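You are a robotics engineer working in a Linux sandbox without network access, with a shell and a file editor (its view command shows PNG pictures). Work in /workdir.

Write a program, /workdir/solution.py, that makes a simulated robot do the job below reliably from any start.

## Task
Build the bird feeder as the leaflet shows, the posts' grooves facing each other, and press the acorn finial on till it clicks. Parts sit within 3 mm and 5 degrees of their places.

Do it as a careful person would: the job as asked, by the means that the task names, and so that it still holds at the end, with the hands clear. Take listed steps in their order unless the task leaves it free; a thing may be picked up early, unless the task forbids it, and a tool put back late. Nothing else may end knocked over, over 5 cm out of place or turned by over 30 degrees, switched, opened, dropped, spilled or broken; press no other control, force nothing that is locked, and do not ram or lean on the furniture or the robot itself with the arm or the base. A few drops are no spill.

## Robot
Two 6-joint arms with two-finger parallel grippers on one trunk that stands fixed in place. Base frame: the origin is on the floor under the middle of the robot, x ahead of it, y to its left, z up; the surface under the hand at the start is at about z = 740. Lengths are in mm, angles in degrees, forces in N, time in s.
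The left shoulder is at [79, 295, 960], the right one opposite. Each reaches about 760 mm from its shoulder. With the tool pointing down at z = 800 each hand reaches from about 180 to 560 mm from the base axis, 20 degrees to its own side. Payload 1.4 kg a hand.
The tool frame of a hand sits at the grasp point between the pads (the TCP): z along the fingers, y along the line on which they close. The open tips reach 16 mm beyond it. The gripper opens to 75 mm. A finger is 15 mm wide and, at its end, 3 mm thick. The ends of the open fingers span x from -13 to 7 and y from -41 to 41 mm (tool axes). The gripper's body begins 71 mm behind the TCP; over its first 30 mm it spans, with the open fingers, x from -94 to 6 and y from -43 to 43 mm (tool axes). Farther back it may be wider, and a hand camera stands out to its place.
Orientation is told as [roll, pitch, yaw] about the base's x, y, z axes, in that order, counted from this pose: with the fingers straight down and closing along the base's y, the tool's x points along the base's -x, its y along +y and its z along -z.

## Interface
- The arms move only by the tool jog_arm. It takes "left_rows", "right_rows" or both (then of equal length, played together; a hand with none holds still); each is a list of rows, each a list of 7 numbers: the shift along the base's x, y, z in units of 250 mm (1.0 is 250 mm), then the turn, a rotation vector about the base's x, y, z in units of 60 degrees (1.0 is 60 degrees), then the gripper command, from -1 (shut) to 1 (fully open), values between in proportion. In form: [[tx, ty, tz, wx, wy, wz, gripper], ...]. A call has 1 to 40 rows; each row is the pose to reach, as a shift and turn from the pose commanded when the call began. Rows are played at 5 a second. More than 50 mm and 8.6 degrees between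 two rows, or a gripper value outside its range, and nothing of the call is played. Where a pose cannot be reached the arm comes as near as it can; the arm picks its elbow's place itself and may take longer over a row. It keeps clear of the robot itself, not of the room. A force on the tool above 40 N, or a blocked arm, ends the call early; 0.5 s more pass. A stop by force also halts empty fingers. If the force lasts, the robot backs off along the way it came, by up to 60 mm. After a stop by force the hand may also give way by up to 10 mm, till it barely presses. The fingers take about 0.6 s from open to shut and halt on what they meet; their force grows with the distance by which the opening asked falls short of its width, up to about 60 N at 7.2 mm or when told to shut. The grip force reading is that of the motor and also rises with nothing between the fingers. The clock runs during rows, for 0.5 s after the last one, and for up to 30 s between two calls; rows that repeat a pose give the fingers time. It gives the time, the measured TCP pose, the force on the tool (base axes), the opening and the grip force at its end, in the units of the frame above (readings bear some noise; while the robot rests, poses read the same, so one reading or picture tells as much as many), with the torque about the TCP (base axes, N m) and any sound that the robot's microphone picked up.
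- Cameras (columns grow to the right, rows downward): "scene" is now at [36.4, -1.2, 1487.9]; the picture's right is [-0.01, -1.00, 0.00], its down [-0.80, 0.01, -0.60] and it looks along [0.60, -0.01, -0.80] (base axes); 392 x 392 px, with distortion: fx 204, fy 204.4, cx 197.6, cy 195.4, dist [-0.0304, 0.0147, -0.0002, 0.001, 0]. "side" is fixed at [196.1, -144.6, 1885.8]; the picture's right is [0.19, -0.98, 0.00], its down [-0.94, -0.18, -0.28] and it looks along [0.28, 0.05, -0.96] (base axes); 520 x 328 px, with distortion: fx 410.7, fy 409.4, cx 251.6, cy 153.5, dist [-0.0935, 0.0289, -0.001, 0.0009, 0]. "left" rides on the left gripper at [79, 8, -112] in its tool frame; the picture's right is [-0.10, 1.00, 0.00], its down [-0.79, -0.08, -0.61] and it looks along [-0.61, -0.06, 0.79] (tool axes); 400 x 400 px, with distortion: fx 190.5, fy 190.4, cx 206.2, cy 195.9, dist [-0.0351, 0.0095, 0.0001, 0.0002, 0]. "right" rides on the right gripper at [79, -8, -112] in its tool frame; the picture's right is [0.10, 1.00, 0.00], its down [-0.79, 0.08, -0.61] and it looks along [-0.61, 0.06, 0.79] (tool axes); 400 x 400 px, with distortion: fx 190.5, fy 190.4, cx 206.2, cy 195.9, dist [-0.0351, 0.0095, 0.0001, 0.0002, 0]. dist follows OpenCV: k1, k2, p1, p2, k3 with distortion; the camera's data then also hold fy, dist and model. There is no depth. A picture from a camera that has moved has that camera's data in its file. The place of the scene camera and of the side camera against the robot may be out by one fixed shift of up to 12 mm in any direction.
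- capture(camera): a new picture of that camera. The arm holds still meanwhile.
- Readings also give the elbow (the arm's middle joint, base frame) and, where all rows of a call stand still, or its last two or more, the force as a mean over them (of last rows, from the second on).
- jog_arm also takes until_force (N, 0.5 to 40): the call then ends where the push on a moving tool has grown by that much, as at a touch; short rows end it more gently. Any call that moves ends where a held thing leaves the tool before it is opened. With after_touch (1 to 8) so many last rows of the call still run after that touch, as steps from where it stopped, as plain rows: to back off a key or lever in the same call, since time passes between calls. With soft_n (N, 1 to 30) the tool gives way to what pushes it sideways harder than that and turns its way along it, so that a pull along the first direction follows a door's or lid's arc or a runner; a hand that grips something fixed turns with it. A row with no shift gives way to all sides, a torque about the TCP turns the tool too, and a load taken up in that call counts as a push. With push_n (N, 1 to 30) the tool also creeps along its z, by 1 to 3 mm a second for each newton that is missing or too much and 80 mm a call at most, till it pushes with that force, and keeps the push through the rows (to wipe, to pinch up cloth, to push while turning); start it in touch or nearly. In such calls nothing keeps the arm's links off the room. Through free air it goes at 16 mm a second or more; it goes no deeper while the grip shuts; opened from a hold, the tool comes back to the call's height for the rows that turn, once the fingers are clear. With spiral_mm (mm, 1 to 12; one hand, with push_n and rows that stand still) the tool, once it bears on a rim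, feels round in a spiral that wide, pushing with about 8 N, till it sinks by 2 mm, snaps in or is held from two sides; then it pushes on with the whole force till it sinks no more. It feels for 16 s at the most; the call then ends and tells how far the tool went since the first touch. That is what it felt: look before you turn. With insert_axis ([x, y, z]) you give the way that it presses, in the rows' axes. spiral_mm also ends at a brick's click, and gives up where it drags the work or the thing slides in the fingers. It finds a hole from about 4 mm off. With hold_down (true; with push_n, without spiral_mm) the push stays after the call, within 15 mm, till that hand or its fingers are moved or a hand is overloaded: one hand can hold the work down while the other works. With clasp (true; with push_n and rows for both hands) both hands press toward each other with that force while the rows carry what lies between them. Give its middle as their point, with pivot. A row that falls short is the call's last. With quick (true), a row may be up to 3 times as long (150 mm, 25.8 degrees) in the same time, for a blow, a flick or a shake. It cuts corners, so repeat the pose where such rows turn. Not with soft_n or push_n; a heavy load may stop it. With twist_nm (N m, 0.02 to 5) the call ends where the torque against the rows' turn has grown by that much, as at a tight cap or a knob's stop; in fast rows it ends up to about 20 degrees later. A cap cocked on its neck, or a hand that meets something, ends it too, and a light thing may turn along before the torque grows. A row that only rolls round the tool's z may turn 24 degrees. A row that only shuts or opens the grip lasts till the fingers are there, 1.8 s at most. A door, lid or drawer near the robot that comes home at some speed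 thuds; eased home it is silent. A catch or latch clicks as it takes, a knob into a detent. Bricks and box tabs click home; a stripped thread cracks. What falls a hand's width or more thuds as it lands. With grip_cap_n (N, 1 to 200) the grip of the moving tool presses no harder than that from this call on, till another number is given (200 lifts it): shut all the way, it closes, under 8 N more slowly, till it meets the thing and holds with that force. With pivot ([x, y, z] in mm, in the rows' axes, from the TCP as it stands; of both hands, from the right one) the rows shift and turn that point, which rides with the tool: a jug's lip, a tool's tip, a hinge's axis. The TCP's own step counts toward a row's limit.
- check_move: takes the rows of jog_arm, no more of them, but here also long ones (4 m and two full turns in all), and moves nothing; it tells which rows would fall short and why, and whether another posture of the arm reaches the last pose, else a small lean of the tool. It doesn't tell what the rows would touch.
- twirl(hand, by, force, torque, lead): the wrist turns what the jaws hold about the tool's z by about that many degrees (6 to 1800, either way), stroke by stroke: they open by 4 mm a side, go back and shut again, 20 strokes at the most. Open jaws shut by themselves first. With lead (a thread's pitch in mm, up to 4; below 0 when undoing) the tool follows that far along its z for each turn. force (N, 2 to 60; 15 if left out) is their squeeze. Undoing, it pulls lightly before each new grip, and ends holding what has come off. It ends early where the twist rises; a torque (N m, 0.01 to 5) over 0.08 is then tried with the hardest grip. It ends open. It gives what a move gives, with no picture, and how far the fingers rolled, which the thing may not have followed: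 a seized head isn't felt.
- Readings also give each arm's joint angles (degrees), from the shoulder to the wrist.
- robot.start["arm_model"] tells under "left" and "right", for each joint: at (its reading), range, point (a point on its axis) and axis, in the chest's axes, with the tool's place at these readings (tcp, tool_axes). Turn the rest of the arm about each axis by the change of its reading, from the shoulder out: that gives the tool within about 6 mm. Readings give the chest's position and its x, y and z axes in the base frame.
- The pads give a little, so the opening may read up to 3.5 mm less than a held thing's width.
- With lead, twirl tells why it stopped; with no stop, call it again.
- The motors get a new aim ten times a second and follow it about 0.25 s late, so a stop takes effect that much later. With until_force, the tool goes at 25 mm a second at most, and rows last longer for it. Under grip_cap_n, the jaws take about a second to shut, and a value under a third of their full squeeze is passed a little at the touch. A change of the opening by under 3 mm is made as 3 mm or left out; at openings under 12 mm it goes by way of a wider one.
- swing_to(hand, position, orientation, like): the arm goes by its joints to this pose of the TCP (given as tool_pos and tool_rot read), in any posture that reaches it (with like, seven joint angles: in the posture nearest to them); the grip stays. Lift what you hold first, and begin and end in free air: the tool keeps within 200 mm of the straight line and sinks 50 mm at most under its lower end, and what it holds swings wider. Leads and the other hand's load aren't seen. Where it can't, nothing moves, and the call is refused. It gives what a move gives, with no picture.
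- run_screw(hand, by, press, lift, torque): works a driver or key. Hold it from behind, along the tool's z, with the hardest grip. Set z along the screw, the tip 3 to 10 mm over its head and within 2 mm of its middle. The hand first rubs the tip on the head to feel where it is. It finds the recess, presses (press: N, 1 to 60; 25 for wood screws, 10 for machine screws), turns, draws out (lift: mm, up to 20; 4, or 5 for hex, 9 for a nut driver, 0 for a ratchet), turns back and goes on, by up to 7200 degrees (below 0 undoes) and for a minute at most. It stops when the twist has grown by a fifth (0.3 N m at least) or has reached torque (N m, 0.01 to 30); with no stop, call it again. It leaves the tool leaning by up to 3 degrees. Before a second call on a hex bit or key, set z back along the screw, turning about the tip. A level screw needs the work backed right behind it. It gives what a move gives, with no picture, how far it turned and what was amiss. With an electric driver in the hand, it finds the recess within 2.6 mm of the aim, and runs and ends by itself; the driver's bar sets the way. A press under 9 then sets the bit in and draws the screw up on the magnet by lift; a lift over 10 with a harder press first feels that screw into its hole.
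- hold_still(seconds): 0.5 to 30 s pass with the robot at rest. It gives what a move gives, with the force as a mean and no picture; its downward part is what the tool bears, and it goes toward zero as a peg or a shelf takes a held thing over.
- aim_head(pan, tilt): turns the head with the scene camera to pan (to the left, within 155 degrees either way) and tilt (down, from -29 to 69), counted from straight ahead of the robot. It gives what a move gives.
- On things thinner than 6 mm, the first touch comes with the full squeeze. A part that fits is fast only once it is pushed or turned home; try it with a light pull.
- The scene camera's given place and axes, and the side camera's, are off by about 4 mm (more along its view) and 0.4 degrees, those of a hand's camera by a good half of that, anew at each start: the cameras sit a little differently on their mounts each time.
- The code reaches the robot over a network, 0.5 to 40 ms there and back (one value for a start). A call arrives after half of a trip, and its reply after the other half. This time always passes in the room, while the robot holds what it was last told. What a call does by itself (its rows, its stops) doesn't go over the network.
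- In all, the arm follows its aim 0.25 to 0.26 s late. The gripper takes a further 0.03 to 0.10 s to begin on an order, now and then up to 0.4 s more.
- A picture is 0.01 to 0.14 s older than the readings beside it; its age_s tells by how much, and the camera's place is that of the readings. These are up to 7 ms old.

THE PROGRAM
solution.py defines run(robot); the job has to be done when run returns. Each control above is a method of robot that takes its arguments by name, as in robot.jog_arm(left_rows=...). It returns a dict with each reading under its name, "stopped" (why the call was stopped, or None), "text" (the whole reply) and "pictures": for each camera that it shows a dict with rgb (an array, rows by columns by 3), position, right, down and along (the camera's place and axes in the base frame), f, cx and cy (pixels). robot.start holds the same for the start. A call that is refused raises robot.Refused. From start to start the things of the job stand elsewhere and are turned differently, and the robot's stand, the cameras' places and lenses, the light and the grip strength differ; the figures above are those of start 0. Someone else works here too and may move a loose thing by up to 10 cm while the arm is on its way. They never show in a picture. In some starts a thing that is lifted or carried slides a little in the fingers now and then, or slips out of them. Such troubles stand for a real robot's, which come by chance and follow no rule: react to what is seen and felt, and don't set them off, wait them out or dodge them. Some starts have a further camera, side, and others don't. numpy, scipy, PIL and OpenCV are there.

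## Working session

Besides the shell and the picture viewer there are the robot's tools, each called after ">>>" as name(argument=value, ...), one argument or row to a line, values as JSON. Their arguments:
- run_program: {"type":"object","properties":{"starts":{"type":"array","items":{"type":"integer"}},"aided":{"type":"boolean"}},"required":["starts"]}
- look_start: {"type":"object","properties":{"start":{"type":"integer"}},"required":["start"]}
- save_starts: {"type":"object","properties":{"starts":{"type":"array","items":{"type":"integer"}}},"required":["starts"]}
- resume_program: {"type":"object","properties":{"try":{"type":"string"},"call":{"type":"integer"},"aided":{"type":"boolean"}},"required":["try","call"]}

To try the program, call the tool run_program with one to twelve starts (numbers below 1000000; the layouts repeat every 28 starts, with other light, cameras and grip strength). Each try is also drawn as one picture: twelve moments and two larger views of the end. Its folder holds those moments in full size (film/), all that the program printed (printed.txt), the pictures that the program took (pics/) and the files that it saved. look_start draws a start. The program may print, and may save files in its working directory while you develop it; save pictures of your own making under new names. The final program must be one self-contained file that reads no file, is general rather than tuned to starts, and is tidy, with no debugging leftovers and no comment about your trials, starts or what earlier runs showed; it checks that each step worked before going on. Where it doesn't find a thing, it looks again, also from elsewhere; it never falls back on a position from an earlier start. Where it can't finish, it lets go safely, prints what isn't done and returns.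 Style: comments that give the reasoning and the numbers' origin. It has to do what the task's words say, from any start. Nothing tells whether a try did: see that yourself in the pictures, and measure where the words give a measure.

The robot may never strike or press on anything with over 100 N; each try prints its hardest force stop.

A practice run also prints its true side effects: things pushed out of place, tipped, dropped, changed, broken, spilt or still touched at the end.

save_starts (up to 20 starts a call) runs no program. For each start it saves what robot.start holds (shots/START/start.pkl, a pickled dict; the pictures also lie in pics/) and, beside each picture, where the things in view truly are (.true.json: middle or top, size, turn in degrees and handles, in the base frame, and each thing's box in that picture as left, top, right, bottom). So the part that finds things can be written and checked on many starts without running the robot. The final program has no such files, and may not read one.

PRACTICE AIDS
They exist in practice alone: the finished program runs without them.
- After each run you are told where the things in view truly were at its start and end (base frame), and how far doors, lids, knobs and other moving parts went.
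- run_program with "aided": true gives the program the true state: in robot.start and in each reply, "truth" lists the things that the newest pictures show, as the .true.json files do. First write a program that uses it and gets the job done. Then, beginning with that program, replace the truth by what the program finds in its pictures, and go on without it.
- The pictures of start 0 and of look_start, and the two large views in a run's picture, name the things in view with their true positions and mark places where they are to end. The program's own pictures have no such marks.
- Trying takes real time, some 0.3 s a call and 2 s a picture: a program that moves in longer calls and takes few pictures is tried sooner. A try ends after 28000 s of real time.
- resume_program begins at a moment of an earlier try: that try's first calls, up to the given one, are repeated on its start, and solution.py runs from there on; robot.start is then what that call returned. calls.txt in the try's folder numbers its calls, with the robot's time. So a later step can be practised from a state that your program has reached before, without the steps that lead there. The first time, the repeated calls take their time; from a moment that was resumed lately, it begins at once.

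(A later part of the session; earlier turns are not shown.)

```bash
cd /workdir && cat src/30_picture.py src/40_estimate.py
```

```text
# ---------------------------------------------------------------------------
# Pictures: colours, and the fit of a shape's edges to the edges seen.
# ---------------------------------------------------------------------------

# Colours as (log red/green, log blue/green) from neutral grey. Shade and blur move a colour
# toward grey, so each is a ray: its usual value, the weakest and strongest share of that,
# and the angle by which it may stray.
COLOURS = {
    "table": ((-0.13, 0.16), 0.4, 2.5, 40),
    "green": ((-0.21, -0.23), 0.35, 2.0, 32),
    "pale": ((0.135, -0.27), 0.3, 1.6, 17),
    "oak": ((0.26, -0.48), 0.55, 2.0, 12),
    "cedar": ((0.45, -0.37), 0.35, 2.0, 13),
    "red": ((0.69, -0.10), 0.35, 2.0, 19),
}
PAINTS = [*COLOURS, "glass", "paper"]
GAMMA = 2.0  # of the cameras; with it the fitted sizes come out as round numbers
STEP = 0.25  # px between the points at which a line across an edge is read


def soft(x):
    return np.clip(0.5 + x, 0, 1)


class Picture:
    def __init__(self, shot, grey=None):
        self.reported = shift(*shot["position"])
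        u, _, vt = np.linalg.svd(np.array([shot["right"], shot["down"], shot["along"]]).T)
        self.reported[:3, :3] = u @ vt
        self.focal = np.array([shot["f"], shot.get("fy", shot["f"])])
        self.centre = np.array([shot["cx"], shot["cy"]])
        self.distortion = np.array(shot.get("dist", np.zeros(5)), float)
        rgb = np.asarray(shot["rgb"], np.float32)[..., :3]
        self.size = np.array(rgb.shape[1::-1])
        # Blur spreads light, not its gamma-coded value: only in linear light is an edge where it seems.
        self.light = (rgb / 255) ** GAMMA
        smooth = cv2.GaussianBlur(rgb, (0, 0), 0.7) + 4
        self.bright = smooth.mean(2)
        chroma = np.log(smooth[..., ::2] / smooth[..., 1:2])
        # The blue table is the white balance; a picture with little of it keeps the camera's last one.
        blue = (chroma[..., 1] - chroma[..., 0] > 0.14) & (chroma[..., 1] > 0.03) & (self.bright > 45)
        if blue.mean() > (0.01 if grey is None else 0.2):
            grey = np.median(chroma[blue], 0) - COLOURS["table"][0]
        self.grey = grey
        self.chroma = (chroma - (0 if grey is None else grey)).astype(np.float32)
        self.matches = {}

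    def match(self, colour):
        """How well each pixel fits the colour, from 0 to 1."""
        if colour not in self.matches:
            red, blue = self.chroma[..., 0], self.chroma[..., 1]
            if colour == "glass":    # a pane takes red out of whatever lies behind it
                fit = soft((0.09 - red) / 0.08) * (1 - self.match("table"))
            elif colour == "paper":
                fit = soft((0.13 - np.hypot(red - 0.015, blue + 0.04)) / 0.05) * soft((self.bright - 110) / 30)
            else:
                (u, v), weakest, strongest, stray = COLOURS[colour]
                along, across = (red * u + blue * v) / (u * u + v * v), (red * v - blue * u) / (u * u + v * v)
                fit = (soft((along - weakest) / 0.25) * soft((strongest - along) / 0.4)
                       * soft((stray - np.abs(np.arctan2(across, along)) / RAD) / (0.6 * stray)))
            self.matches[colour] = fit.astype(np.float32)
        return self.matches[colour]

    def project(self, points):
        """Pixels of points that are given in the camera's frame."""
        depth = np.maximum(points[..., 2], 1.0)
        x, y = points[..., 0] / depth, points[..., 1] / depth
        k1, k2, p1, p2, k3 = self.distortion
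        r = np.minimum(x * x + y * y, 3.0)
        gain = 1 + r * (k1 + r * (k2 + r * k3))
        return np.stack([x * gain + 2 * p1 * x * y + p2 * (r + 2 * x * x),
                         y * gain + 2 * p2 * x * y + p1 * (r + 2 * y * y)], -1) * self.focal + self.centre

    def rays(self, pixels):
        plain = (np.asarray(pixels, float).reshape(-1, 1, 2) - self.centre) / self.focal
        flat = cv2.undistortPoints(plain, np.eye(3), self.distortion).reshape(-1, 2)
        return np.column_stack([flat, np.ones(len(flat))])

    def contains(self, pixels, border=3):
        return ((pixels > border) & (pixels < self.size - 1 - border)).all(-1)

    @staticmethod
    def read(image, pixels, method=cv2.INTER_LINEAR):
        return cv2.remap(image, pixels.astype(np.float32), None, method, borderMode=cv2.BORDER_REPLICATE)


def unhidden(eye, points, bodies, balls=None):
    """Which points the eye sees past the bodies, given as (shape, pose, swell), and past the balls."""
    seen = np.ones(len(points), bool)
    ways = points - eye
    lengths = np.maximum((ways * ways).sum(1), 1e-9)

    def passes(centre, radius):
        nearest = np.clip(ways @ (centre - eye) / lengths, 0, 1)[:, None] * ways + eye
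        return seen & (((nearest - centre) ** 2).sum(1) < radius ** 2)

    for shape, pose, swell in bodies:
        near = np.flatnonzero(passes(carry(pose, shape.centre), shape.radius + max(swell, 0)))
        if len(near):
            back = inverse(pose)
            seen[near] = np.isinf(shape.entries(carry(back, eye), carry(back, points[near]), swell).min(1))
    for ball in () if balls is None else balls:
        seen &= ~passes(ball[:3], ball[3])
    return seen


class Outline:
    """Points on the visible edges of some rigidly joined shapes, as one picture should show them."""

    def __init__(self, picture, camera, members, others, balls=None, spacing=3.0):
        self.picture, self.camera = picture, camera
        eye, to_camera = camera[:3, 3], inverse(camera)
        # A shape's own edges lie on its skin, so it hides only what is a little under that.
        bodies = [(shape, pose, -0.35) for shape, pose in members] + others
        columns, self.expected = [], 0.0
        for shape, pose in members:
            ends = carry(pose, shape.edges(carry(inverse(pose), eye)))
            ends = ends[carry(to_camera, ends)[..., 2].min(1) > 15]
            pixels = picture.project(carry(to_camera, ends))
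            length = np.linalg.norm(pixels[:, 1] - pixels[:, 0], axis=1)
            count = np.clip(np.round(length / spacing), 1, 40).astype(int) * (length > 0.3)
            edge = np.repeat(np.arange(len(ends)), count)
            share = (np.arange(len(edge)) - np.repeat(np.cumsum(count) - count, count) + 0.5) / count[edge]
            way = ends[edge, 1] - ends[edge, 0]
            points = ends[edge, 0] + way * share[:, None]
            keep = picture.contains(picture.project(carry(to_camera, points))) & (points[:, 2] > TABLE - 2)
            keep[keep] = unhidden(eye, points[keep], bodies, balls)
            points, way, edge = points[keep], way[keep], edge[keep]
            if not len(points):
                continue
            pixels = picture.project(carry(to_camera, points))
            along = picture.project(carry(to_camera, points + way * 0.01)) - pixels
            normal = along[:, ::-1] * (-1, 1) / np.linalg.norm(along, axis=1)[:, None]
            # Which colour of this shape, if any, lies just to either side of the edge.
            sides = []
            for sign in (-1, 1):
                far = carry(inverse(pose) @ camera, picture.rays(pixels + sign * 0.6 * normal) * 3000)
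                entries = shape.entries(carry(inverse(pose), eye), far)
                sides.append(np.where(np.isinf(entries.min(1)), "", np.array(shape.colours)[entries.argmin(1)]))
            stands_for = np.minimum(length[edge] / count[edge], 6.0)
            columns.append((points, pixels, normal, np.stack(sides, 1), stands_for, np.bincount(edge)[edge]))
        self.length = 0.0
        if columns:
            self.points, self.pixels, self.normal, self.sides, self.span, self.fellows = (
                np.concatenate(column) for column in zip(*columns))
            self.length = self.span.sum()
            local = carry(to_camera, self.points)
            self.scale = picture.focal[0] / local[:, 2]
            slant = -(self.normal * local[:, :2]).sum(1) / local[:, 2]
            self.pull = np.column_stack([self.normal, slant]) * self.scale[:, None] @ camera[:3, :3].T

    def slopes(self, pivot):
        """Pixels that each edge point moves across its edge per mm and degree of a nudge about pivot."""
        return np.hstack([self.pull, np.cross(self.points - pivot, self.pull) * RAD])

    def scan(self, reach, step):
        """Across each edge point: offsets, edge strength, and the own colour's fit on either side."""
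        gap = max(1, round(1.0 / step))
        count = int(reach / step) + 2 * gap
        offsets = np.arange(-count, count + 1) * step
        across = self.pixels[:, None] + self.normal[:, None] * offsets[None, :, None]
        along = (self.normal[:, ::-1] * (1, -1))[:, None] * np.minimum(self.span / 3, 1.2)[:, None, None]
        light = sum(Picture.read(self.picture.light, across + k * along, cv2.INTER_CUBIC) for k in (-1, 0, 1)) / 3
        change = np.linalg.norm(light[:, 3 * gap:-gap] - light[:, gap:-3 * gap], axis=2)
        level = np.linalg.norm(light[:, 3 * gap:-gap] + light[:, gap:-3 * gap], axis=2) / 2
        own = np.where(self.sides[:, 0] != "", self.sides[:, 0], self.sides[:, 1])
        fits = np.zeros((2,) + change.shape, np.float32)
        for side, window in enumerate((slice(0, -4 * gap), slice(4 * gap, None))):
            wanted = np.where(self.sides[:, side] != "", self.sides[:, side], own)
            for colour in set(wanted) - {""}:
                rows = wanted == colour
                fits[side, rows] = Picture.read(self.picture.match(colour), across[rows][:, window])
        inside = (self.sides != "").T[:, :, None]
        return offsets[2 * gap:-2 * gap], change, change / (level + 0.03), (fits * inside).max(0), (fits * ~inside).max(0)

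    def likeness(self, reach):
        """Table of how much each offset looks like this edge, for searching."""
        offsets, _, contrast, inner, outer = self.scan(reach, 1.0)
        rim = (self.sides == "").any(1)[:, None]
        table = np.minimum(contrast / 0.45, 1) * (0.25 + 0.75 * inner) * 0.6 + rim * (inner - outer) * 0.5 + inner * 0.15
        return offsets, (table * self.span[:, None]).astype(np.float32)

    def nearest_edges(self, reach):
        """Offset of the best edge near each point, its error in px (inf: none), and the colour's fit."""
        offsets, change, contrast, inner, _ = self.scan(reach.max() + 0.5, STEP)
        peak = np.zeros(change.shape, bool)
        peak[:, 1:-1] = (change[:, 1:-1] > change[:, :-2]) & (change[:, 1:-1] >= change[:, 2:])
        worth = peak * np.minimum(contrast, 0.7) * (0.3 + 0.7 * inner) * np.exp(-1.2 * (offsets / reach[:, None]) ** 2)
        worth[np.abs(offsets) > reach[:, None] + 0.3] = 0
        rows, best = np.arange(len(change)), np.clip(worth.argmax(1), 1, len(offsets) - 2)
        before, at, after = (change[rows, best + k] for k in (-1, 0, 1))
        offset = offsets[best] + STEP * np.clip((before - after) / (2 * (before - 2 * at + after) - 1e-9), -1, 1)
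        strength = contrast[rows, best]
        error = np.where((worth[rows, best] > 0) & (strength > 0.1), np.hypot(0.18, 0.07 / (strength + 1e-3)), np.inf)
        return offset, error, inner[:, len(offsets) // 2]


class Sighting:
    """Result of fitting shapes to a picture: a nudge about pivot, and what the edges say about it."""

    def __init__(self, picture, camera, members, others, balls, pivot, spread, rng):
        self.step, self.length = np.zeros(6), 0.0
        self.edge_share = self.colour_share = self.score = self.surprise = 0.0

        def outline(spacing):
            moved = nudge(self.step, pivot)
            return Outline(picture, camera, [(shape, moved @ pose) for shape, pose in members], others, balls, spacing)

        values, vectors = np.linalg.eigh(spread)
        root = vectors * np.sqrt(np.maximum(values, 1e-10))
        prior = np.linalg.inv(root @ root.T)
        seen = outline(3.0)
        self.expected = seen.length
        if seen.length < 15:
            return
        doubt = np.linalg.norm(seen.slopes(pivot) @ root, axis=1)
        if np.percentile(doubt, 80) > 0.9:
            white, width = np.zeros(6), np.eye(6) * 1.2
            for reach in (3 * doubt.max() + 2, doubt.max() + 3):
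                white, width = self.search(seen, pivot + self.step[:3], root, white, width, min(reach, 45), rng)
                self.step = root @ white
                seen = outline(3.0)
                if seen.length < 15:
                    return
        for widest in (2.5, 1.8, 1.2):
            reach = np.clip(2.5 * np.linalg.norm(seen.slopes(pivot) @ root, axis=1) + 0.8, 1.2, widest)
            offset, error, colour = seen.nearest_edges(reach)
            slopes = seen.slopes(pivot + self.step[:3])
            # Points of one edge share a bias (bevel, shade) of about 0.15 px and 0.1 mm: it must not average out.
            weight = 1 / (error ** 2 * 3 / seen.span + seen.fellows * (0.15 ** 2 + (0.1 * seen.scale) ** 2))
            change = np.zeros(6)
            for _ in range(6):
                trust = weight / (1 + ((offset - slopes @ change) / (0.45 * widest)) ** 2) ** 2
                self.information = slopes.T * trust @ slopes
                self.evidence = slopes.T @ (trust * (offset + slopes @ self.step))
                change = np.linalg.solve(self.information + prior, self.evidence) - self.step
            self.step = self.step + change
            hit = np.isfinite(error) & (np.abs(offset - slopes @ change) < 0.7)
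            self.length, self.last = seen.length, (seen, hit)
            self.edge_share = np.average(hit, weights=seen.span)
            self.colour_share = np.average(colour, weights=seen.span)
            self.score = (seen.span * (hit * (0.5 + 0.5 * colour) - 0.35)).sum()
            if widest > 1.2:
                seen = outline(3.0)
                if seen.length < 15:
                    break
        self.surprise = float(self.step @ prior @ self.step)

    @property
    def good(self):
        return self.length > 25 and self.edge_share > 0.5 and self.colour_share > 0.4 and self.surprise < 30

    def search(self, seen, pivot, root, white, width, reach, rng):
        """Cross-entropy search in the prior's whitened coordinates, on the tabled likeness."""
        offsets, table = seen.likeness(reach)
        rows = np.arange(0, len(table), len(table) // 300 + 1)
        slopes, start = seen.slopes(pivot)[rows] @ root, white
        for _ in range(4):
            tries = white + rng.standard_normal((700, 6)) @ width.T
            columns = np.clip(np.rint((tries - start) @ slopes.T - offsets[0]), 0, len(offsets) - 1).astype(int)
            score = table[rows, columns].sum(1) / seen.span[rows].sum() - 0.005 * (tries ** 2).sum(1)
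            best = tries[np.argsort(-score)[:24]]
            white = best[:8].mean(0)
            width = np.linalg.cholesky(np.cov(best.T) + 1e-3 * np.eye(6))
        return white, width * 1.5


def silhouette(picture, camera, members, zoom, border):
    """The members painted far to near, as a colour number per pixel (0: none), and the patch's corner."""
    local = np.concatenate([carry(inverse(camera) @ pose, shape.corners) for shape, pose in members])
    if local[:, 2].min() < 30:
        return None, None
    pixels = (picture.project(local) + 0.5) * zoom - 0.5
    corner = np.floor(pixels.min(0)).astype(int) - border
    patch = np.zeros(np.ceil(pixels.max(0)).astype(int)[::-1] - corner[::-1] + border + 1, np.uint8)
    fine = ((pixels - corner) * 16).round().astype(np.int32)
    counts = np.array([len(hull) for shape, _ in members for hull in shape.hulls])
    starts, colours = np.cumsum(counts) - counts, [colour for shape, _ in members for colour in shape.colours]
    for k in np.argsort(-np.linalg.norm(np.add.reduceat(local, starts), axis=1) / counts):
        outline = cv2.convexHull(fine[starts[k]:starts[k] + counts[k]])
        cv2.fillConvexPoly(patch, outline, PAINTS.index(colours[k]) + 1, shift=4)
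    return patch, corner


class Search:
    """Finds where the members' colours are, by sliding their silhouette over a picture.

    Pixels that other things have taken count as outside.
    """

    BORDER = 120

    def __init__(self, picture, camera, members, pitch, taken):
        self.picture, self.camera, self.members, self.pitch = picture, camera, members, pitch
        self.middle = np.mean([carry(pose, shape.centre) for shape, pose in members], 0)
        self.radius = max(np.linalg.norm(carry(pose, shape.centre) - self.middle) + shape.radius for shape, pose in members)
        self.colours = {colour for shape, _ in members for colour in shape.colours}
        self.main = picture.match(members[0][0].colour) * (1 - taken)
        self.layers = {colour: picture.match(colour) * (1 - 0.8 * taken) for colour in self.colours}
        self.layers["outside"] = (1 - self.main + np.maximum(picture.match("table"), taken)) / 2
        self.zoomed = {}

    def slide(self, name, zoom, mask, low, high):
        if (name, zoom) not in self.zoomed:
            layer = cv2.resize(self.layers[name], None, fx=zoom, fy=zoom,
                               interpolation=cv2.INTER_AREA if zoom < 1 else cv2.INTER_LINEAR)
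            self.zoomed[name, zoom] = np.pad(layer, self.BORDER, constant_values=0.3)
        window = self.zoomed[name, zoom][low[1]:high[1], low[0]:high[0]]
        return cv2.matchTemplate(window, mask.astype(np.float32), cv2.TM_CCORR)

    def near(self, pose):
        """The best level shift of this pose within the pitch, as (score, pose)."""
        point = carry(pose, self.middle)
        local = carry(inverse(self.camera), point)
        pixel = self.picture.project(local)
        if local[2] < 60 or not self.picture.contains(pixel, 0):
            return 0.0, pose
        scale = self.picture.focal[0] / local[2]
        (column, row), wide = pixel.astype(int), int((0.75 * self.pitch + self.radius / 2) * scale) + 2
        around = self.main[max(row - wide, 0):row + wide, max(column - wide, 0):column + wide]
        if around.sum() < 0.05 * (self.radius * scale) ** 2:
            return 0.0, pose
        zoom = 2.0 ** min(1, math.floor(math.log2(34 / (self.radius * scale))))
        reach = int(0.75 * self.pitch * scale * zoom) + 2
        patch, corner = silhouette(self.picture, self.camera, [(s, pose @ p) for s, p in self.members], zoom, 4)
        if patch is None:
            return 0.0, pose
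        low, high = corner + self.BORDER - reach, corner + self.BORDER + reach + patch.shape[::-1]
        if low.min() < 0 or (high > self.picture.size * zoom + 2 * self.BORDER - 1).any():
            return 0.0, pose
        inside = (patch > 0).astype(np.uint8)
        ring = cv2.dilate(inside, np.ones((7, 7), np.uint8)) - inside
        fits = sum(self.slide(colour, zoom, patch == PAINTS.index(colour) + 1, low, high) for colour in self.colours)
        _, score, _, at = cv2.minMaxLoc(fits / inside.sum() * self.slide("outside", zoom, ring, low, high) / ring.sum())
        ray = self.camera[:3, :3] @ self.picture.rays(pixel + (np.array(at) - reach) / zoom)[0]
        move = self.camera[:3, 3] + ray * (point[2] - self.camera[2, 3]) / min(ray[2], -1e-3) - point
        return score * (np.linalg.norm(move) < 2 * self.pitch), shift(*move) @ pose

    def ranked(self, places, attitudes):
        """All places in a few attitudes, then the best places in all of them; best first."""
        few = [attitudes[int(len(attitudes) * share)] for share in (0, 0.27, 0.62)][:len(attitudes)]
        rough = {place: max(self.near(shift(*place) @ way)[0] for way in few) for place in places}
        found = [self.near(shift(*place) @ way) for place in sorted(rough, key=rough.get)[-7:] for way in attitudes]
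        return sorted(found, key=lambda pair: -pair[0])


# ---------------------------------------------------------------------------
# The estimate: one Kalman filter over the errors of arms, cameras and parts.
# Only relative poses matter, and it keeps track of how well each is known.
# ---------------------------------------------------------------------------

STATES = 200
FREE = 1e4  # a spread that says nothing


class Filter:
    def __init__(self):
        self.covariance = np.zeros((STATES, STATES))
        self.nodes, self.used = [], 0

    def enrol(self, node, spread):
        slot = slice(self.used, self.used + len(spread))
        self.covariance[slot, slot] = np.diag(np.square(spread))
        self.nodes.append(node)
        self.used = slot.stop
        return slot

    def spread(self, slopes):
        return slopes @ self.covariance @ slopes.T

    def learn(self, slopes, information, evidence):
        cross = self.covariance @ slopes.T
        gain = cross @ np.linalg.inv(np.eye(len(slopes)) + information @ slopes @ cross)
        self.covariance -= gain @ information @ cross.T
        self.covariance = (self.covariance + self.covariance.T) / 2
        change = gain @ evidence
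        for node in self.nodes:
            node.absorb(change[node.slot])

    def redefine(self, slot, slopes):
        """Make these states the given combination of the present ones."""
        self.covariance[slot] = slopes @ self.covariance
        self.covariance[:, slot] = self.covariance @ slopes.T


class Node:
    """A pose that rides on a parent (None: the table). Its error is a nudge in its own axes."""

    def __init__(self, filter_, parent, local, spread):
        self.filter, self.parent, self.local = filter_, parent, local
        self.slot = filter_.enrol(self, spread)

    @property
    def pose(self):
        return self.local if self.parent is None else self.parent.pose @ self.local

    def absorb(self, change):
        self.local = self.local @ nudge(change)

    def slopes(self):
        """The node's twist per unit of each state."""
        slopes = np.zeros((6, STATES)) if self.parent is None else self.parent.slopes()
        slopes[:, self.slot] = twists(self.pose)
        return slopes

    def slopes_against(self, other, frame):
        """The nudge of this node against the other, in a frame's axes and about its origin."""
        return np.linalg.solve(twists(frame), self.slopes() - (0 if other is None else other.slopes()))

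    def doubt(self, other, frame):
        return np.sqrt(np.diag(self.filter.spread(self.slopes_against(other, frame))))

    def rides_on(self, other):
        return self.parent is other or (isinstance(self.parent, Node) and self.parent.rides_on(other))

    def hang_on(self, parent):
        """From now on move with this parent; nothing that is known gets lost."""
        pose = self.pose
        self.filter.redefine(self.slot, self.slopes_against(parent, pose))
        self.parent, self.local = parent, pose if parent is None else inverse(parent.pose) @ pose

    def put(self, parent, local, spread, frame=None):
        """Forget what was known, and start anew from this pose."""
        self.filter.redefine(self.slot, np.zeros((6, STATES)))
        self.parent, self.local = parent, local
        self.loosen(spread, frame)

    def loosen(self, spread, frame=None):
        """The node may have moved on its parent by so much along and about a frame's axes."""
        root = np.linalg.solve(twists(self.pose), twists(self.pose if frame is None else frame)) * spread
        self.filter.covariance[self.slot, self.slot] += root @ root.T

    def pin(self, other, pose, spread, frame):
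        """Contact with the other tells that the node is at this pose, to within spread along the frame's axes."""
        move = inverse(frame) @ pose @ inverse(self.pose) @ frame
        information = np.diag(1 / np.square(spread))
        self.filter.learn(self.slopes_against(other, frame), information, information @ difference(move, np.eye(4)))


class Chain:
    """The true pose of a hand from its joint readings.

    Fits to pictures show that the readings are out by an offset per joint (about 1 degree in
    the arm and 2 in the wrist), by a sag in step with each joint's load, and by one fixed shift.
    """

    def __init__(self, filter_, side, read):
        self.side, self.bias = side, np.zeros(15)
        self.slot = filter_.enrol(self, [1.2, 1.2, 1.2, 2.5, 2.5, 2.5] + [0.0, 0.1, 0.1, 0.3, 0.3, 0.3] + [12.0] * 3)
        self.set(read)

    def set(self, read):
        self.read, self.torques = read, own_weight_torques(self.side, read)
        self.absorb(0)

    def absorb(self, change):
        self.bias = self.bias + change
        self.true = self.read + self.bias[:6] + self.bias[6:12] * self.torques
        self.pose = shift(*self.bias[12:]) @ chain(self.side, self.true)[2]

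    def slopes(self):
        joints = jacobian(self.side, self.true, -self.bias[12:])
        slopes = np.zeros((6, STATES))
        slopes[:, self.slot] = np.hstack([joints, joints * self.torques, np.eye(6)[:, :3]])
        return slopes


class Thing(Node):
    def __init__(self, filter_, kind):
        super().__init__(filter_, None, np.eye(4), np.zeros(6))
        self.kind, self.found, self.grooves = kind, False, np.zeros(4)

    def rename_axes(self, rotation):
        """The thing stands as it stood, but its axes turn out to be these."""
        self.local = self.local @ rotation
        self.filter.redefine(self.slot, twists(rotation).T @ np.eye(STATES)[self.slot])

    @property
    def shape(self):
        return SHAPES[self.kind]

    @property
    def middle(self):
        return carry(self.pose, self.shape.centre)
```

```bash
cd /workdir && cat src/50_arm.py src/60_scene.py
```

```text
# ---------------------------------------------------------------------------
# An arm: readings, clearances, paths, and moves that allow for soft joints.
# ---------------------------------------------------------------------------

ROW_UNITS = np.array([250.0] * 3 + [60.0] * 3)
FULL_OPENING = 75.0
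# Measured by small steps in free air and by leaning on the table: each joint rests this many
# degrees short of its command, and gives way with this stiffness (N m per radian).
LAG = np.array([0.2, 0.75, 0.35, 0.3, 0.3, 0.28])
STIFFNESS = np.array([80.0, 80.0, 80.0, 10.0, 10.0, 10.0])
# What the offsets of Chain leave unexplained; it changes over some tens of degrees of joint travel.
SLOP = np.array([0.7, 0.7, 0.7, 0.2, 0.2, 0.2])
SLOP_TRAVEL = 25.0
LINK_RADIUS = 46.0
MAST = [(0.0, 0.0, z, 75.0) for z in range(700, 1500, 100)]


class Trouble(Exception):
    """A step did not go as planned."""


def read_pose(reply, name):
    return from_roll_pitch_yaw(reply[name + "_tool_pos"], reply[name + "_tool_rot"])


def hand_members(opening):
    """The hand's shapes in the tool's frame; without an opening, all but the fingers."""
    return [(GRIPPER_BODY, np.eye(4)), (HAND_CAMERA, np.eye(4))] + [
        (finger, shift(y=sign * opening / 2)) for sign, finger in FINGERS.items() if opening is not None]


def link_balls(side, q):
    points = chain(side, q)[0]
    centres = [a + (b - a) * share for a, b in zip(points[1:3], points[2:4]) for share in np.linspace(0.2, 1, 6)]
    return np.column_stack([np.array([*centres, points[4]]), np.full(13, LINK_RADIUS)])


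@functools.lru_cache(maxsize=None)
def bare_hand(opening):
    return Cluster(hand_members(opening))


class Arm:
    def __init__(self, scene, name, side):
        self.scene, self.robot, self.name, self.side = scene, scene.robot, name, side
        start = self.robot.start
        self.aim = read_pose(start, name)
        self.chain = Chain(scene.filter, side, joint_angles(side, self.aim))
        self.tool = Node(scene.filter, self.chain, np.eye(4), SLOP)
        self.mount = inverse(self.aim) @ Picture(start["pictures"][name]).reported
        self.camera = Node(scene.filter, self.tool, self.mount, [2.0, 2.0, 3.0, 0.3, 0.3, 0.3])
        self.opening = self.gap = FULL_OPENING
        self.goal, self.lead, self.droop = self.read, np.zeros(6), np.zeros(6)
        self.force, self.load, self.grey = np.zeros(3), None, None

    @property
    def read(self):
        return self.chain.read

    @property
    def pose(self):
        return self.tool.pose

    def note(self, pose):
        """Take in a reading of the tool's pose."""
        read = joint_angles(self.side, pose)
        if read is not None and np.abs(read - self.read).max() > 0.03:
            kept = math.exp(-np.linalg.norm(read - self.read) / SLOP_TRAVEL - 0.01)
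            self.chain.set(read)
            self.scene.filter.redefine(self.tool.slot, kept * np.eye(STATES)[self.tool.slot])
            self.tool.local = blend(np.eye(4), self.tool.local, kept)
            self.tool.loosen(SLOP * math.sqrt(1 - kept ** 2))

    def solve(self, pose, room=0.0):
        """The readings at which the hand is truly at this pose; None if it is out of reach."""
        bias = self.chain.bias
        true = joint_angles(self.side, shift(*-bias[12:]) @ pose @ inverse(self.tool.local))
        if true is None:
            return None
        read = true - bias[:6] - bias[6:12] * own_weight_torques(self.side, true - bias[:6])
        return read if joint_room(read) >= room else None

    def pose_at(self, read):
        bias = self.chain.bias
        true = read + bias[:6] + bias[6:12] * own_weight_torques(self.side, read)
        return shift(*bias[12:]) @ chain(self.side, true)[2] @ self.tool.local

    def body(self, read=None):
        """The hand's shapes and the links' balls, where they are or would be at these readings."""
        pose = self.pose if read is None else self.pose_at(read)
        balls = link_balls(self.side, self.read if read is None else read)
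        balls[:, :3] += self.chain.bias[12:]
        return [(shape, pose @ local) for shape, local in hand_members(self.gap)], balls

    def clearance(self, read, moving, obstacles, limit):
        """Least distance of the moving cluster (in the tool's frame) and the links from obstacles and table."""
        pose = self.pose_at(read)
        balls = link_balls(self.side, read)
        gap = min(limit, (moving.skin @ pose[2, :3]).min() + pose[2, 3] - TABLE, balls[:, 2].min() - LINK_RADIUS - TABLE)
        gap = obstacles.distance(balls[:, :3], gap, LINK_RADIUS)
        apart = np.linalg.norm(balls[:, None, :3] - obstacles.balls[:, :3], axis=2) - obstacles.balls[:, 3]
        return obstacles.gap(moving, pose, min(gap, apart.min() - LINK_RADIUS))

    def laden(self):
        if self.load is None:
            return bare_hand(round(max(self.gap, self.opening)))
        return Cluster(hand_members(self.gap) + [(self.load.shape, self.load.local)])

    def route(self, goal, margin=22.0):
        """Corners of a free path in joint space, by two random trees that grow toward each other."""
        moving, obstacles = self.laden(), self.scene.obstacles(self)
        ends = [(q, self.clearance(q, moving, obstacles, margin)) for q in (self.read, goal)]

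        def free(a, b):
            count = int(np.abs((b - a) * (1, 1, 0.8, 0.5, 0.4, 0.25)).sum() / 2.5) + 1
            for k in sorted(range(1, count + 1), key=lambda k: -(k & -k)):
                q = a + (b - a) * k / count
                # Near its ends a path may be as tight as they are.
                needed = min(margin, *(gap - 1.5 + 0.5 * np.abs(q - end).max() for end, gap in ends))
                if self.clearance(q, moving, obstacles, margin) < needed:
                    return False
            return True

        def raised(q):
            poses = (shift(z=up) @ self.pose_at(q) for up in (40, 90, 150))
            return [way for way in (self.solve(pose, 1) for pose in poses) if way is not None]

        trees = [[(self.read, None)], [(goal, None)]]
        seeds = [goal, *raised(self.read), *raised(goal)]
        for attempt in range(400):
            wander = self.scene.rng.normal(0, 8 + attempt / 6, 6) + (0, -12, -5, 0, 0, 0)
            sample = seeds[attempt] if attempt < len(seeds) else np.clip(
                self.read + (goal - self.read) * self.scene.rng.random() + wander, JOINT_LOW + 2, JOINT_HIGH - 2)
            if self.pose_at(sample)[2, 3] < TABLE:
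                continue
            joined = []
            for tree in trees:
                nearest = sorted(tree, key=lambda node: np.abs(node[0] - sample).sum())[:2]
                parent = next((node for node in nearest if free(node[0], sample)), None)
                if parent:
                    tree.append((sample, parent))
                    joined.append(tree[-1])
            if len(joined) == 2:
                path = []
                for node in joined:
                    path.reverse()
                    while node:
                        path.append(node[0])
                        node = node[1]
                corners, at = [], 0
                while at < len(path) - 1:
                    at = next(k for k in range(len(path) - 1, at, -1) if k == at + 1 or free(path[at], path[k]))
                    corners.append(path[at])
                return corners
        raise Trouble(f"no free path for the {self.name} arm")

    def play(self, commands, **options):
        """Send joint commands as rows. Tells whether they ran to their end."""
        poses = [chain(self.side, np.clip(q, JOINT_LOW - 1.5, JOINT_HIGH + 1.5))[2] for q in commands]
        return self.play_poses(poses, **options)

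    def play_poses(self, poses, **options):
        steps, last = [], self.aim
        for pose in poses:
            change = difference(pose, last)
            count = int(max(np.linalg.norm(change[:3]) / 48, np.linalg.norm(change[3:]) / 8.2)) + 1
            steps += [blend(last, pose, k / count) for k in range(1, count + 1)]
            last = pose
        while steps:
            rows = []
            for pose in steps[:40]:
                change = difference(pose, self.aim)
                if np.linalg.norm(change[3:]) > 165:
                    break
                rows.append([*(change / ROW_UNITS).tolist(), float(2 * self.opening / FULL_OPENING - 1)])
            self.aim, steps = steps[len(rows) - 1], steps[len(rows):]
            reply = self.robot.jog_arm(**{self.name + "_rows": rows}, **options)
            self.scene.take(reply)
            if reply["stopped"] or "out of reach" in reply["text"]:
                # The robot then takes the pose that it has got to as its command.
                self.aim, self.goal = read_pose(reply, self.name), self.read
                self.lead, self.droop = np.zeros(6), np.zeros(6)
                return False
        return True

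    def follow(self, path, push=None):
        """Go through these readings, each joint led by its lag; push is a force and its point, kept at the end."""
        commands, last = [], self.read
        for q in path:
            moving = np.abs(q - last) > 0.04
            self.lead = np.where(moving, LAG * np.sign(q - last), self.lead * (len(path) > 2))
            last = np.where(moving, q, last)
            commands.append(q + self.lead + self.droop)
        self.goal = path[-1]
        if push is not None:
            commands += [commands[-1] + self.give(*push) * share for share in (0.33, 0.67, 1.0)]
        return self.play(commands + commands[-1:])

    def give(self, force, point):
        """Degrees by which the joints must be commanded past where they are, to exert this force."""
        levers = jacobian(self.side, self.chain.true, point - self.chain.bias[12:])[:3]
        return levers.T @ force / 1000 / RAD / STIFFNESS / RAD

    def travel(self, goal):
        """Go to these readings through free air."""
        for _ in range(3):
            path, last = [], self.read
            for corner in self.route(goal):
                # Rows of 7 degrees and 40 mm at most, eased at both ends so that corners are not cut.
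                swing = np.linalg.norm(jacobian(self.side, last, self.pose_at(last)[:3, 3])[:3] @ (corner - last))
                count = int(max(np.abs(corner - last).max() / 6.5, swing / 40)) + 1
                shares = np.interp(np.arange(1, count + 3), [0, 2, count, count + 2], [0, 1, count - 1, count]) / count \
                    if count > 2 else np.arange(1, count + 2) / (count + 1)
                path += [last + (corner - last) * share for share in shares]
                last = corner
            if self.follow(path):
                self.learn_droop()
                return
        raise Trouble(f"the {self.name} arm is held up")

    def learn_droop(self):
        """After a move in free air: an error beyond the joints' scatter is sag, and will come again."""
        error = self.goal - self.read
        self.droop = np.clip(self.droop + error * (0.3 + 0.6 * np.minimum(np.abs(error) / LAG, 1) ** 2), -5, 5)

    def line(self, pose, pace=12.0, push=None):
        """Move straight to a pose, by pace mm a row."""
        start = self.pose
        change = difference(pose, start)
        count = int(max(np.linalg.norm(change[:3]) / pace, np.linalg.norm(change[3:]) / 4)) + 1
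        path = [self.solve(blend(start, pose, k / count), -1) for k in range(1, count + 1)]
        if any(q is None for q in path):
            raise Trouble(f"the {self.name} arm cannot reach")
        return self.follow(path, push)

    def miss(self, pose, point):
        """Shift of a point on the tool, and turn, that would bring the hand to this pose."""
        return difference(pose @ shift(*point), self.pose @ shift(*point))

    def settle(self, pose, point=(0, 0, 0), within=(1.0, 1.5, 0.6), tries=5):
        """Correct in free air until the point is within so many mm (level, height) and degrees."""
        for _ in range(tries):
            miss = self.miss(pose, point)
            if (np.array([np.hypot(*miss[:2]), abs(miss[2]), np.linalg.norm(miss[3:])]) < within).all():
                return True
            if not self.line(pose):
                raise Trouble(f"the {self.name} hand met something")
            self.learn_droop()
        return False

    def set_opening(self, opening, **options):
        self.opening = min(opening, FULL_OPENING)
        self.play_poses([self.aim] * 2, **options)


# ---------------------------------------------------------------------------
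# The scene: all things, and how pictures find and follow them.
# ---------------------------------------------------------------------------

ON_TABLE = np.array([1.0, 1.0, 0.0, 0.0, 0.0, 1.0])
# Symmetry about z in degrees (0: round).
SYMMETRY = {"base": 90, "frame": 90, "roof": 90, "post": 360, "wall": 180, "pane": 180,
            "cone": 0, "cupola": 0, "acorn": 0, "post rack": 180, "panel rack": 360}
# How far a part can shift and lean in a hole or slot, about its foot.
PLAY = {"post": (0.3, 0.3, 0.1, 0.5, 0.5, 0.8), "wall": (0.8, 0.4, 0.1, 1.5, 0.2, 0.5),
        "pane": (0.8, 0.4, 0.1, 1.5, 0.2, 0.5), "cone": (0.4, 0.4, 0.2, 0.3, 0.3, 0.0),
        "frame": (0.5, 0.5, 0.2, 0.2, 0.2, 0.5), "roof": (0.6, 0.6, 0.3, 0.3, 0.3, 0.8),
        "cupola": (0.4, 0.4, 0.3, 0.6, 0.6, 0.0), "acorn": (0.3, 0.3, 0.5, 1.0, 1.0, 0.0)}
# The middle of the part of a hand's picture that the fingers leave free, in the tool's axes.
SIGHT_LINE = np.array([-0.26, 0.0, 0.966])
LYING_ACORN = shift(z=11.5) @ turn("y", -88) @ shift(z=-18)


def attitudes(kind):
    """The ways in which a thing stands on the table at the start."""
    if kind == "leaflet":
        return [turn("z", yaw) for yaw in range(-40, 41, 10)]
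    if kind == "acorn":
        return [turn("z", yaw) @ LYING_ACORN for yaw in range(0, 360, 20)]
    return [turn("z", yaw) for yaw in range(0, SYMMETRY[kind] or 1, 10)]


class View:
    """A picture with the camera that took it. It is good until that camera moves."""

    def __init__(self, picture, camera):
        self.picture, self.camera = picture, camera
        self.seen = {}


class Scene:
    def __init__(self, robot):
        self.robot, self.filter, self.rng = robot, Filter(), np.random.default_rng(0)
        self.left, self.right = self.arms = Arm(self, "left", 1), Arm(self, "right", -1)
        self.head, self.head_grey = Node(self.filter, None, np.eye(4), np.zeros(6)), None
        kinds = ["leaflet", "base", "panel rack", "post rack", "roof", "frame", "cupola", "cone", "acorn"]
        self.loose = [Thing(self.filter, kind) for kind in kinds]
        (self.leaflet, self.base, self.panel_rack, self.post_rack,
         self.roof, self.frame, self.cupola, self.cone, self.acorn) = self.loose
        self.posts = [Thing(self.filter, "post") for _ in RACK_SLOTS]
        self.panels = [Thing(self.filter, kind) for kind in ("wall", "wall", "pane", "pane")]
        for post, panel, x in zip(self.posts, self.panels, RACK_SLOTS):
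            post.put(self.post_rack, shift(x, 0, 10), PLAY["post"])
            panel.put(self.panel_rack, shift(x, 0, 8) @ turn("z", 90), PLAY["wall"])
        self.things = self.loose + self.posts + self.panels

    def take(self, reply):
        for arm in self.arms:
            arm.note(read_pose(reply, arm.name))
            arm.gap, arm.force = reply[arm.name + "_finger_gap"], np.array(reply[arm.name + "_ft_force"])

    def riders(self, thing):
        return [other for other in self.things if other.rides_on(thing)]

    def obstacles(self, arm, without=()):
        other = self.arms[arm is self.left]
        members, balls = other.body()
        members += [(thing.shape, thing.pose) for thing in self.things
                    if thing.found and thing is not arm.load and thing not in without]
        return Cluster(members, [*balls, *MAST])

    def blockers(self, camera, without, absent=None):
        """What may hide something from a camera: shapes, each with a swell in mm, and balls."""
        bodies = [(thing.shape, thing.pose, 0.3) for thing in self.things if thing.found and thing not in without]
        balls = []
        for arm in self.arms:
            members, links = arm.body()
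            if arm is absent:
                continue
            if camera is arm.camera:
                bodies += [(shape, pose, 1.5) for shape, pose in members if shape is not HAND_CAMERA]
            else:
                bodies += [(shape, pose, 3.0) for shape, pose in members]
                balls += list(links)
        return bodies, balls

    def look(self, arm=None):
        """A new picture from a hand, or from the head."""
        name = arm.name if arm else "scene"
        shot = self.robot.capture(camera=name)["pictures"][name]
        if arm:
            picture = Picture(shot, arm.grey)
            arm.grey = picture.grey
            arm.note(picture.reported @ inverse(arm.mount))
            return View(picture, arm.camera)
        picture = Picture(shot, self.head_grey)
        if self.head_grey is None or np.abs(difference(picture.reported, self.head_reported)).max() > 0.5:
            self.head.put(None, picture.reported, [8.0, 8.0, 9.0, 0.5, 0.5, 0.5])
        self.head_grey, self.head_reported = picture.grey, picture.reported
        return View(picture, self.head)

    def sight(self, view, thing, slack=None, frame=None, pose=None, riders=()):
        """Fit a thing's edges. Slack widens the doubt along a frame's axes; pose replaces the estimate."""
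        pose = thing.pose if pose is None else pose
        pivot = shift(*carry(pose, thing.shape.centre))
        slopes = thing.slopes_against(view.camera, pivot)
        spread = self.filter.spread(slopes)
        if slack is not None:
            root = np.linalg.solve(twists(pivot), twists(pivot if frame is None else frame)) * slack
            spread = spread + root @ root.T
        group = [thing, *riders]
        members = [(member.shape, pose @ inverse(thing.pose) @ member.pose) for member in group]
        sighting = Sighting(view.picture, view.camera.pose, members, *self.blockers(view.camera, group),
                            pivot[:3, 3], spread, self.rng)
        sighting.slopes, sighting.pose = slopes, nudge(sighting.step, pivot[:3, 3]) @ pose
        return sighting

    def believe(self, view, thing, sighting):
        self.filter.learn(sighting.slopes, sighting.information, sighting.evidence)
        view.seen[thing] = sighting
        if thing.kind == "post" and view.camera is not self.head:
            self.note_grooves(view, thing)

    def size_in(self, view, thing):
        """Radius in px of a thing that is at least partly in the picture, else 0."""
        local = carry(inverse(view.camera.pose) @ thing.pose, thing.shape.corners)
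        share = (view.picture.contains(view.picture.project(local)) & (local[:, 2] > 20)).mean()
        return math.sqrt(share) * thing.shape.radius * view.picture.focal[0] / np.linalg.norm(local.mean(0))

    def study(self, view, things=None):
        """Learn from the things that are where they should be, the large ones first, as they fix the camera."""
        sizes = {thing: self.size_in(view, thing) for thing in things or self.things
                 if thing.found and thing is not self.leaflet and thing not in view.seen}
        for thing in sorted(sizes, key=lambda thing: -sizes[thing] / (1 + 2 * (thing.parent is not None))):
            if sizes[thing] > 9:
                sighting = self.sight(view, thing)
                if sighting.good:
                    self.believe(view, thing, sighting)
        return view

    def taken(self, view, without):
        """The pixels that belong to other things and to the arms."""
        taken, to_camera = np.zeros(view.picture.size[::-1], np.float32), inverse(view.camera.pose)
        bodies, balls = self.blockers(view.camera, without)
        hulls = [carry(pose, hull) for shape, pose, _ in bodies if shape.colour != "glass" for hull in shape.hulls]
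        hulls += [ball[:3] + np.vstack([square(ball[3], -ball[3]), square(ball[3], ball[3])]) for ball in balls]
        for hull in hulls:
            local = carry(to_camera, hull)
            if local[:, 2].min() > 20:
                cv2.fillConvexPoly(taken, cv2.convexHull(view.picture.project(local).round().astype(np.int32)), 1)
        return taken

    def find(self, view, thing, centre=None, reach=None, ways=None, level=TABLE):
        """Search a picture for a thing on the table, everywhere or within reach of a centre."""
        riders = self.riders(thing)
        members = [(member.shape, inverse(thing.pose) @ member.pose) for member in (thing, *riders)]
        pitch = 70 if view.camera is self.head else 45
        if centre is None:
            places = itertools.product(range(170, 1050, pitch), range(-700, 701, pitch), [level])
        else:
            steps = pitch * np.arange(-(reach // pitch) - 1, reach // pitch + 2)
            places = [(centre[0] + x, centre[1] + y, level) for x in steps for y in steps
                      if math.hypot(x, y) < reach + pitch * 0.6]
        search = Search(view.picture, view.camera.pose, members, pitch, self.taken(view, (thing, *riders)))
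        ranked = search.ranked(places, ways or attitudes(thing.kind))
        slack = ON_TABLE * (6, 6, 0, 0, 0, 8) * (2 if view.camera is self.head else 1)
        tried, best = [], (0.3, None, None)
        for score, pose in ranked:
            if score < max(0.2, 0.7 * ranked[0][0]) or len(tried) == 6:
                break
            if any(np.linalg.norm(difference(pose, other) / (15, 15, 15, 25, 25, 25)) < 1 for other in tried):
                continue
            tried.append(pose)
            was = thing.parent, thing.local
            thing.parent, thing.local = None, pose
            sighting = self.sight(view, thing, slack, riders=riders)
            thing.parent, thing.local = was
            merit = score * (0.3 + sighting.edge_share) * (0.3 + sighting.colour_share)
            if merit > best[0] and sighting.edge_share > 0.45:
                best = merit, pose, sighting
        thing.merit, pose, sighting = best
        if sighting is None:
            return False
        thing.put(None, pose, slack + (0, 0, 0.1, 0.05, 0.05, 0), shift(*carry(pose, thing.shape.centre)))
        self.believe(view, thing, sighting)
        if view.camera is self.head:
            thing.loosen(ON_TABLE * (2, 2, 0, 0, 0, 60 / thing.shape.radius), shift(*thing.middle))
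        for member in (thing, *riders):
            member.found, view.seen[member] = True, sighting
        return True

    def sample(self, view, thing, image, points):
        """An image's values at points of a thing; nan where they are hidden."""
        points, eye = carry(thing.pose, points), view.camera.pose
        bodies, balls = self.blockers(view.camera, [thing])
        local = carry(inverse(eye), points)
        pixels = view.picture.project(local)
        shown = (unhidden(eye[:3, 3], points, bodies + [(thing.shape, thing.pose, -0.35)], balls)
                 & view.picture.contains(pixels) & (local[:, 2] > 20))
        return np.where(shown, Picture.read(image, pixels[None])[0], np.nan)

    def note_grooves(self, view, post):
        """Add to the evidence for a groove in the post's +x, +y, -x and -y faces.

        A groove is darker than its flanks by 0.5 or more in log light, wood grain by 0.2 at most.
        """
        top = TENON + POST_BODY
        shade = np.log(view.picture.light.mean(2) + 0.004)
        to_camera = inverse(view.camera.pose) @ post.pose
        for k, middle in itertools.product(range(4), (np.linspace((12, 0, 30), (12, 0, top - 5), 10),
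                                                      np.linspace((8.5, 0, top), (11, 0, top), 3))):
            lines = [carry(turn("z", 90 * k), middle + (0, y, 0)) for y in (-7.3, -1, 1, 7.3)]
            left, near, far, right = (self.sample(view, post, shade, line) for line in lines)
            dark = np.minimum(left, right) - np.minimum(near, far)
            one, other = (view.picture.project(carry(to_camera, line)) for line in lines[::3])
            along = one[-1] - one[0]
            width = np.abs((other - one) @ (along[1], -along[0])) / np.linalg.norm(along) * 5.2 / 14.6
            post.grooves[k] += np.nansum((np.clip(dark, 0, 0.7) - 0.35) * np.clip(width - 1.2, 0, 2))
        pairs = post.grooves + np.roll(post.grooves, -1)
        k = int(pairs.argmax())
        if k:
            post.rename_axes(turn("z", 90 * k))
            post.grooves = np.roll(post.grooves, -k)

    def confirm(self, view, thing, slack, frame=None):
        """Is the thing where it should be, or within slack of it? If so, learn from it."""
        tight = view.seen.get(thing) or self.sight(view, thing)
        wide = self.sight(view, thing, np.array(slack, float), frame)
        if wide.good and (not tight.good or wide.score > 1.12 * tight.score + 6):
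            thing.loosen(slack, frame)
            self.believe(view, thing, wide)
        elif tight.good and thing not in view.seen:
            self.believe(view, thing, tight)
        return thing in view.seen

    def vantage(self, arm, point, distance, probes, unlike=(), hidden=(), margin=35.0):
        """Readings at which a hand's camera sees the probe points, from a direction unlike those given."""
        choices = []
        for azimuth, tilt, far in itertools.product(range(-180, 180, 20), range(-15, 80, 15), (1.0, 1.25, 1.6)):
            pose = turn("z", azimuth) @ turn("y", -tilt) @ TOOL_DOWN
            pose[:3, 3] = point - pose[:3, :3] @ (arm.mount[:3, 3] + far * distance * SIGHT_LINE)
            read = arm.solve(pose, 6)
            if read is not None:
                way = pose[:3, :3] @ SIGHT_LINE
                cost = (np.abs(read - arm.read).max() / 150 + 1.5 * (far - 1) + abs(tilt - 30) / 100
                        + sum(3 * (way @ other) ** 2 for other in unlike))
                choices.append((cost, len(choices), read, pose))
        moving, obstacles = arm.laden(), self.obstacles(arm)
        bodies, balls = self.blockers(arm.camera, hidden, arm)
        best = math.inf, None
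        for cost, _, read, pose in sorted(choices):
            if cost > best[0]:
                break
            cost += 4 * (1 - unhidden(carry(pose, arm.mount[:3, 3]), probes, bodies, balls).mean())
            if cost < best[0] and arm.clearance(read, moving, obstacles, margin) >= margin:
                best = cost, read
        return best[1]
```

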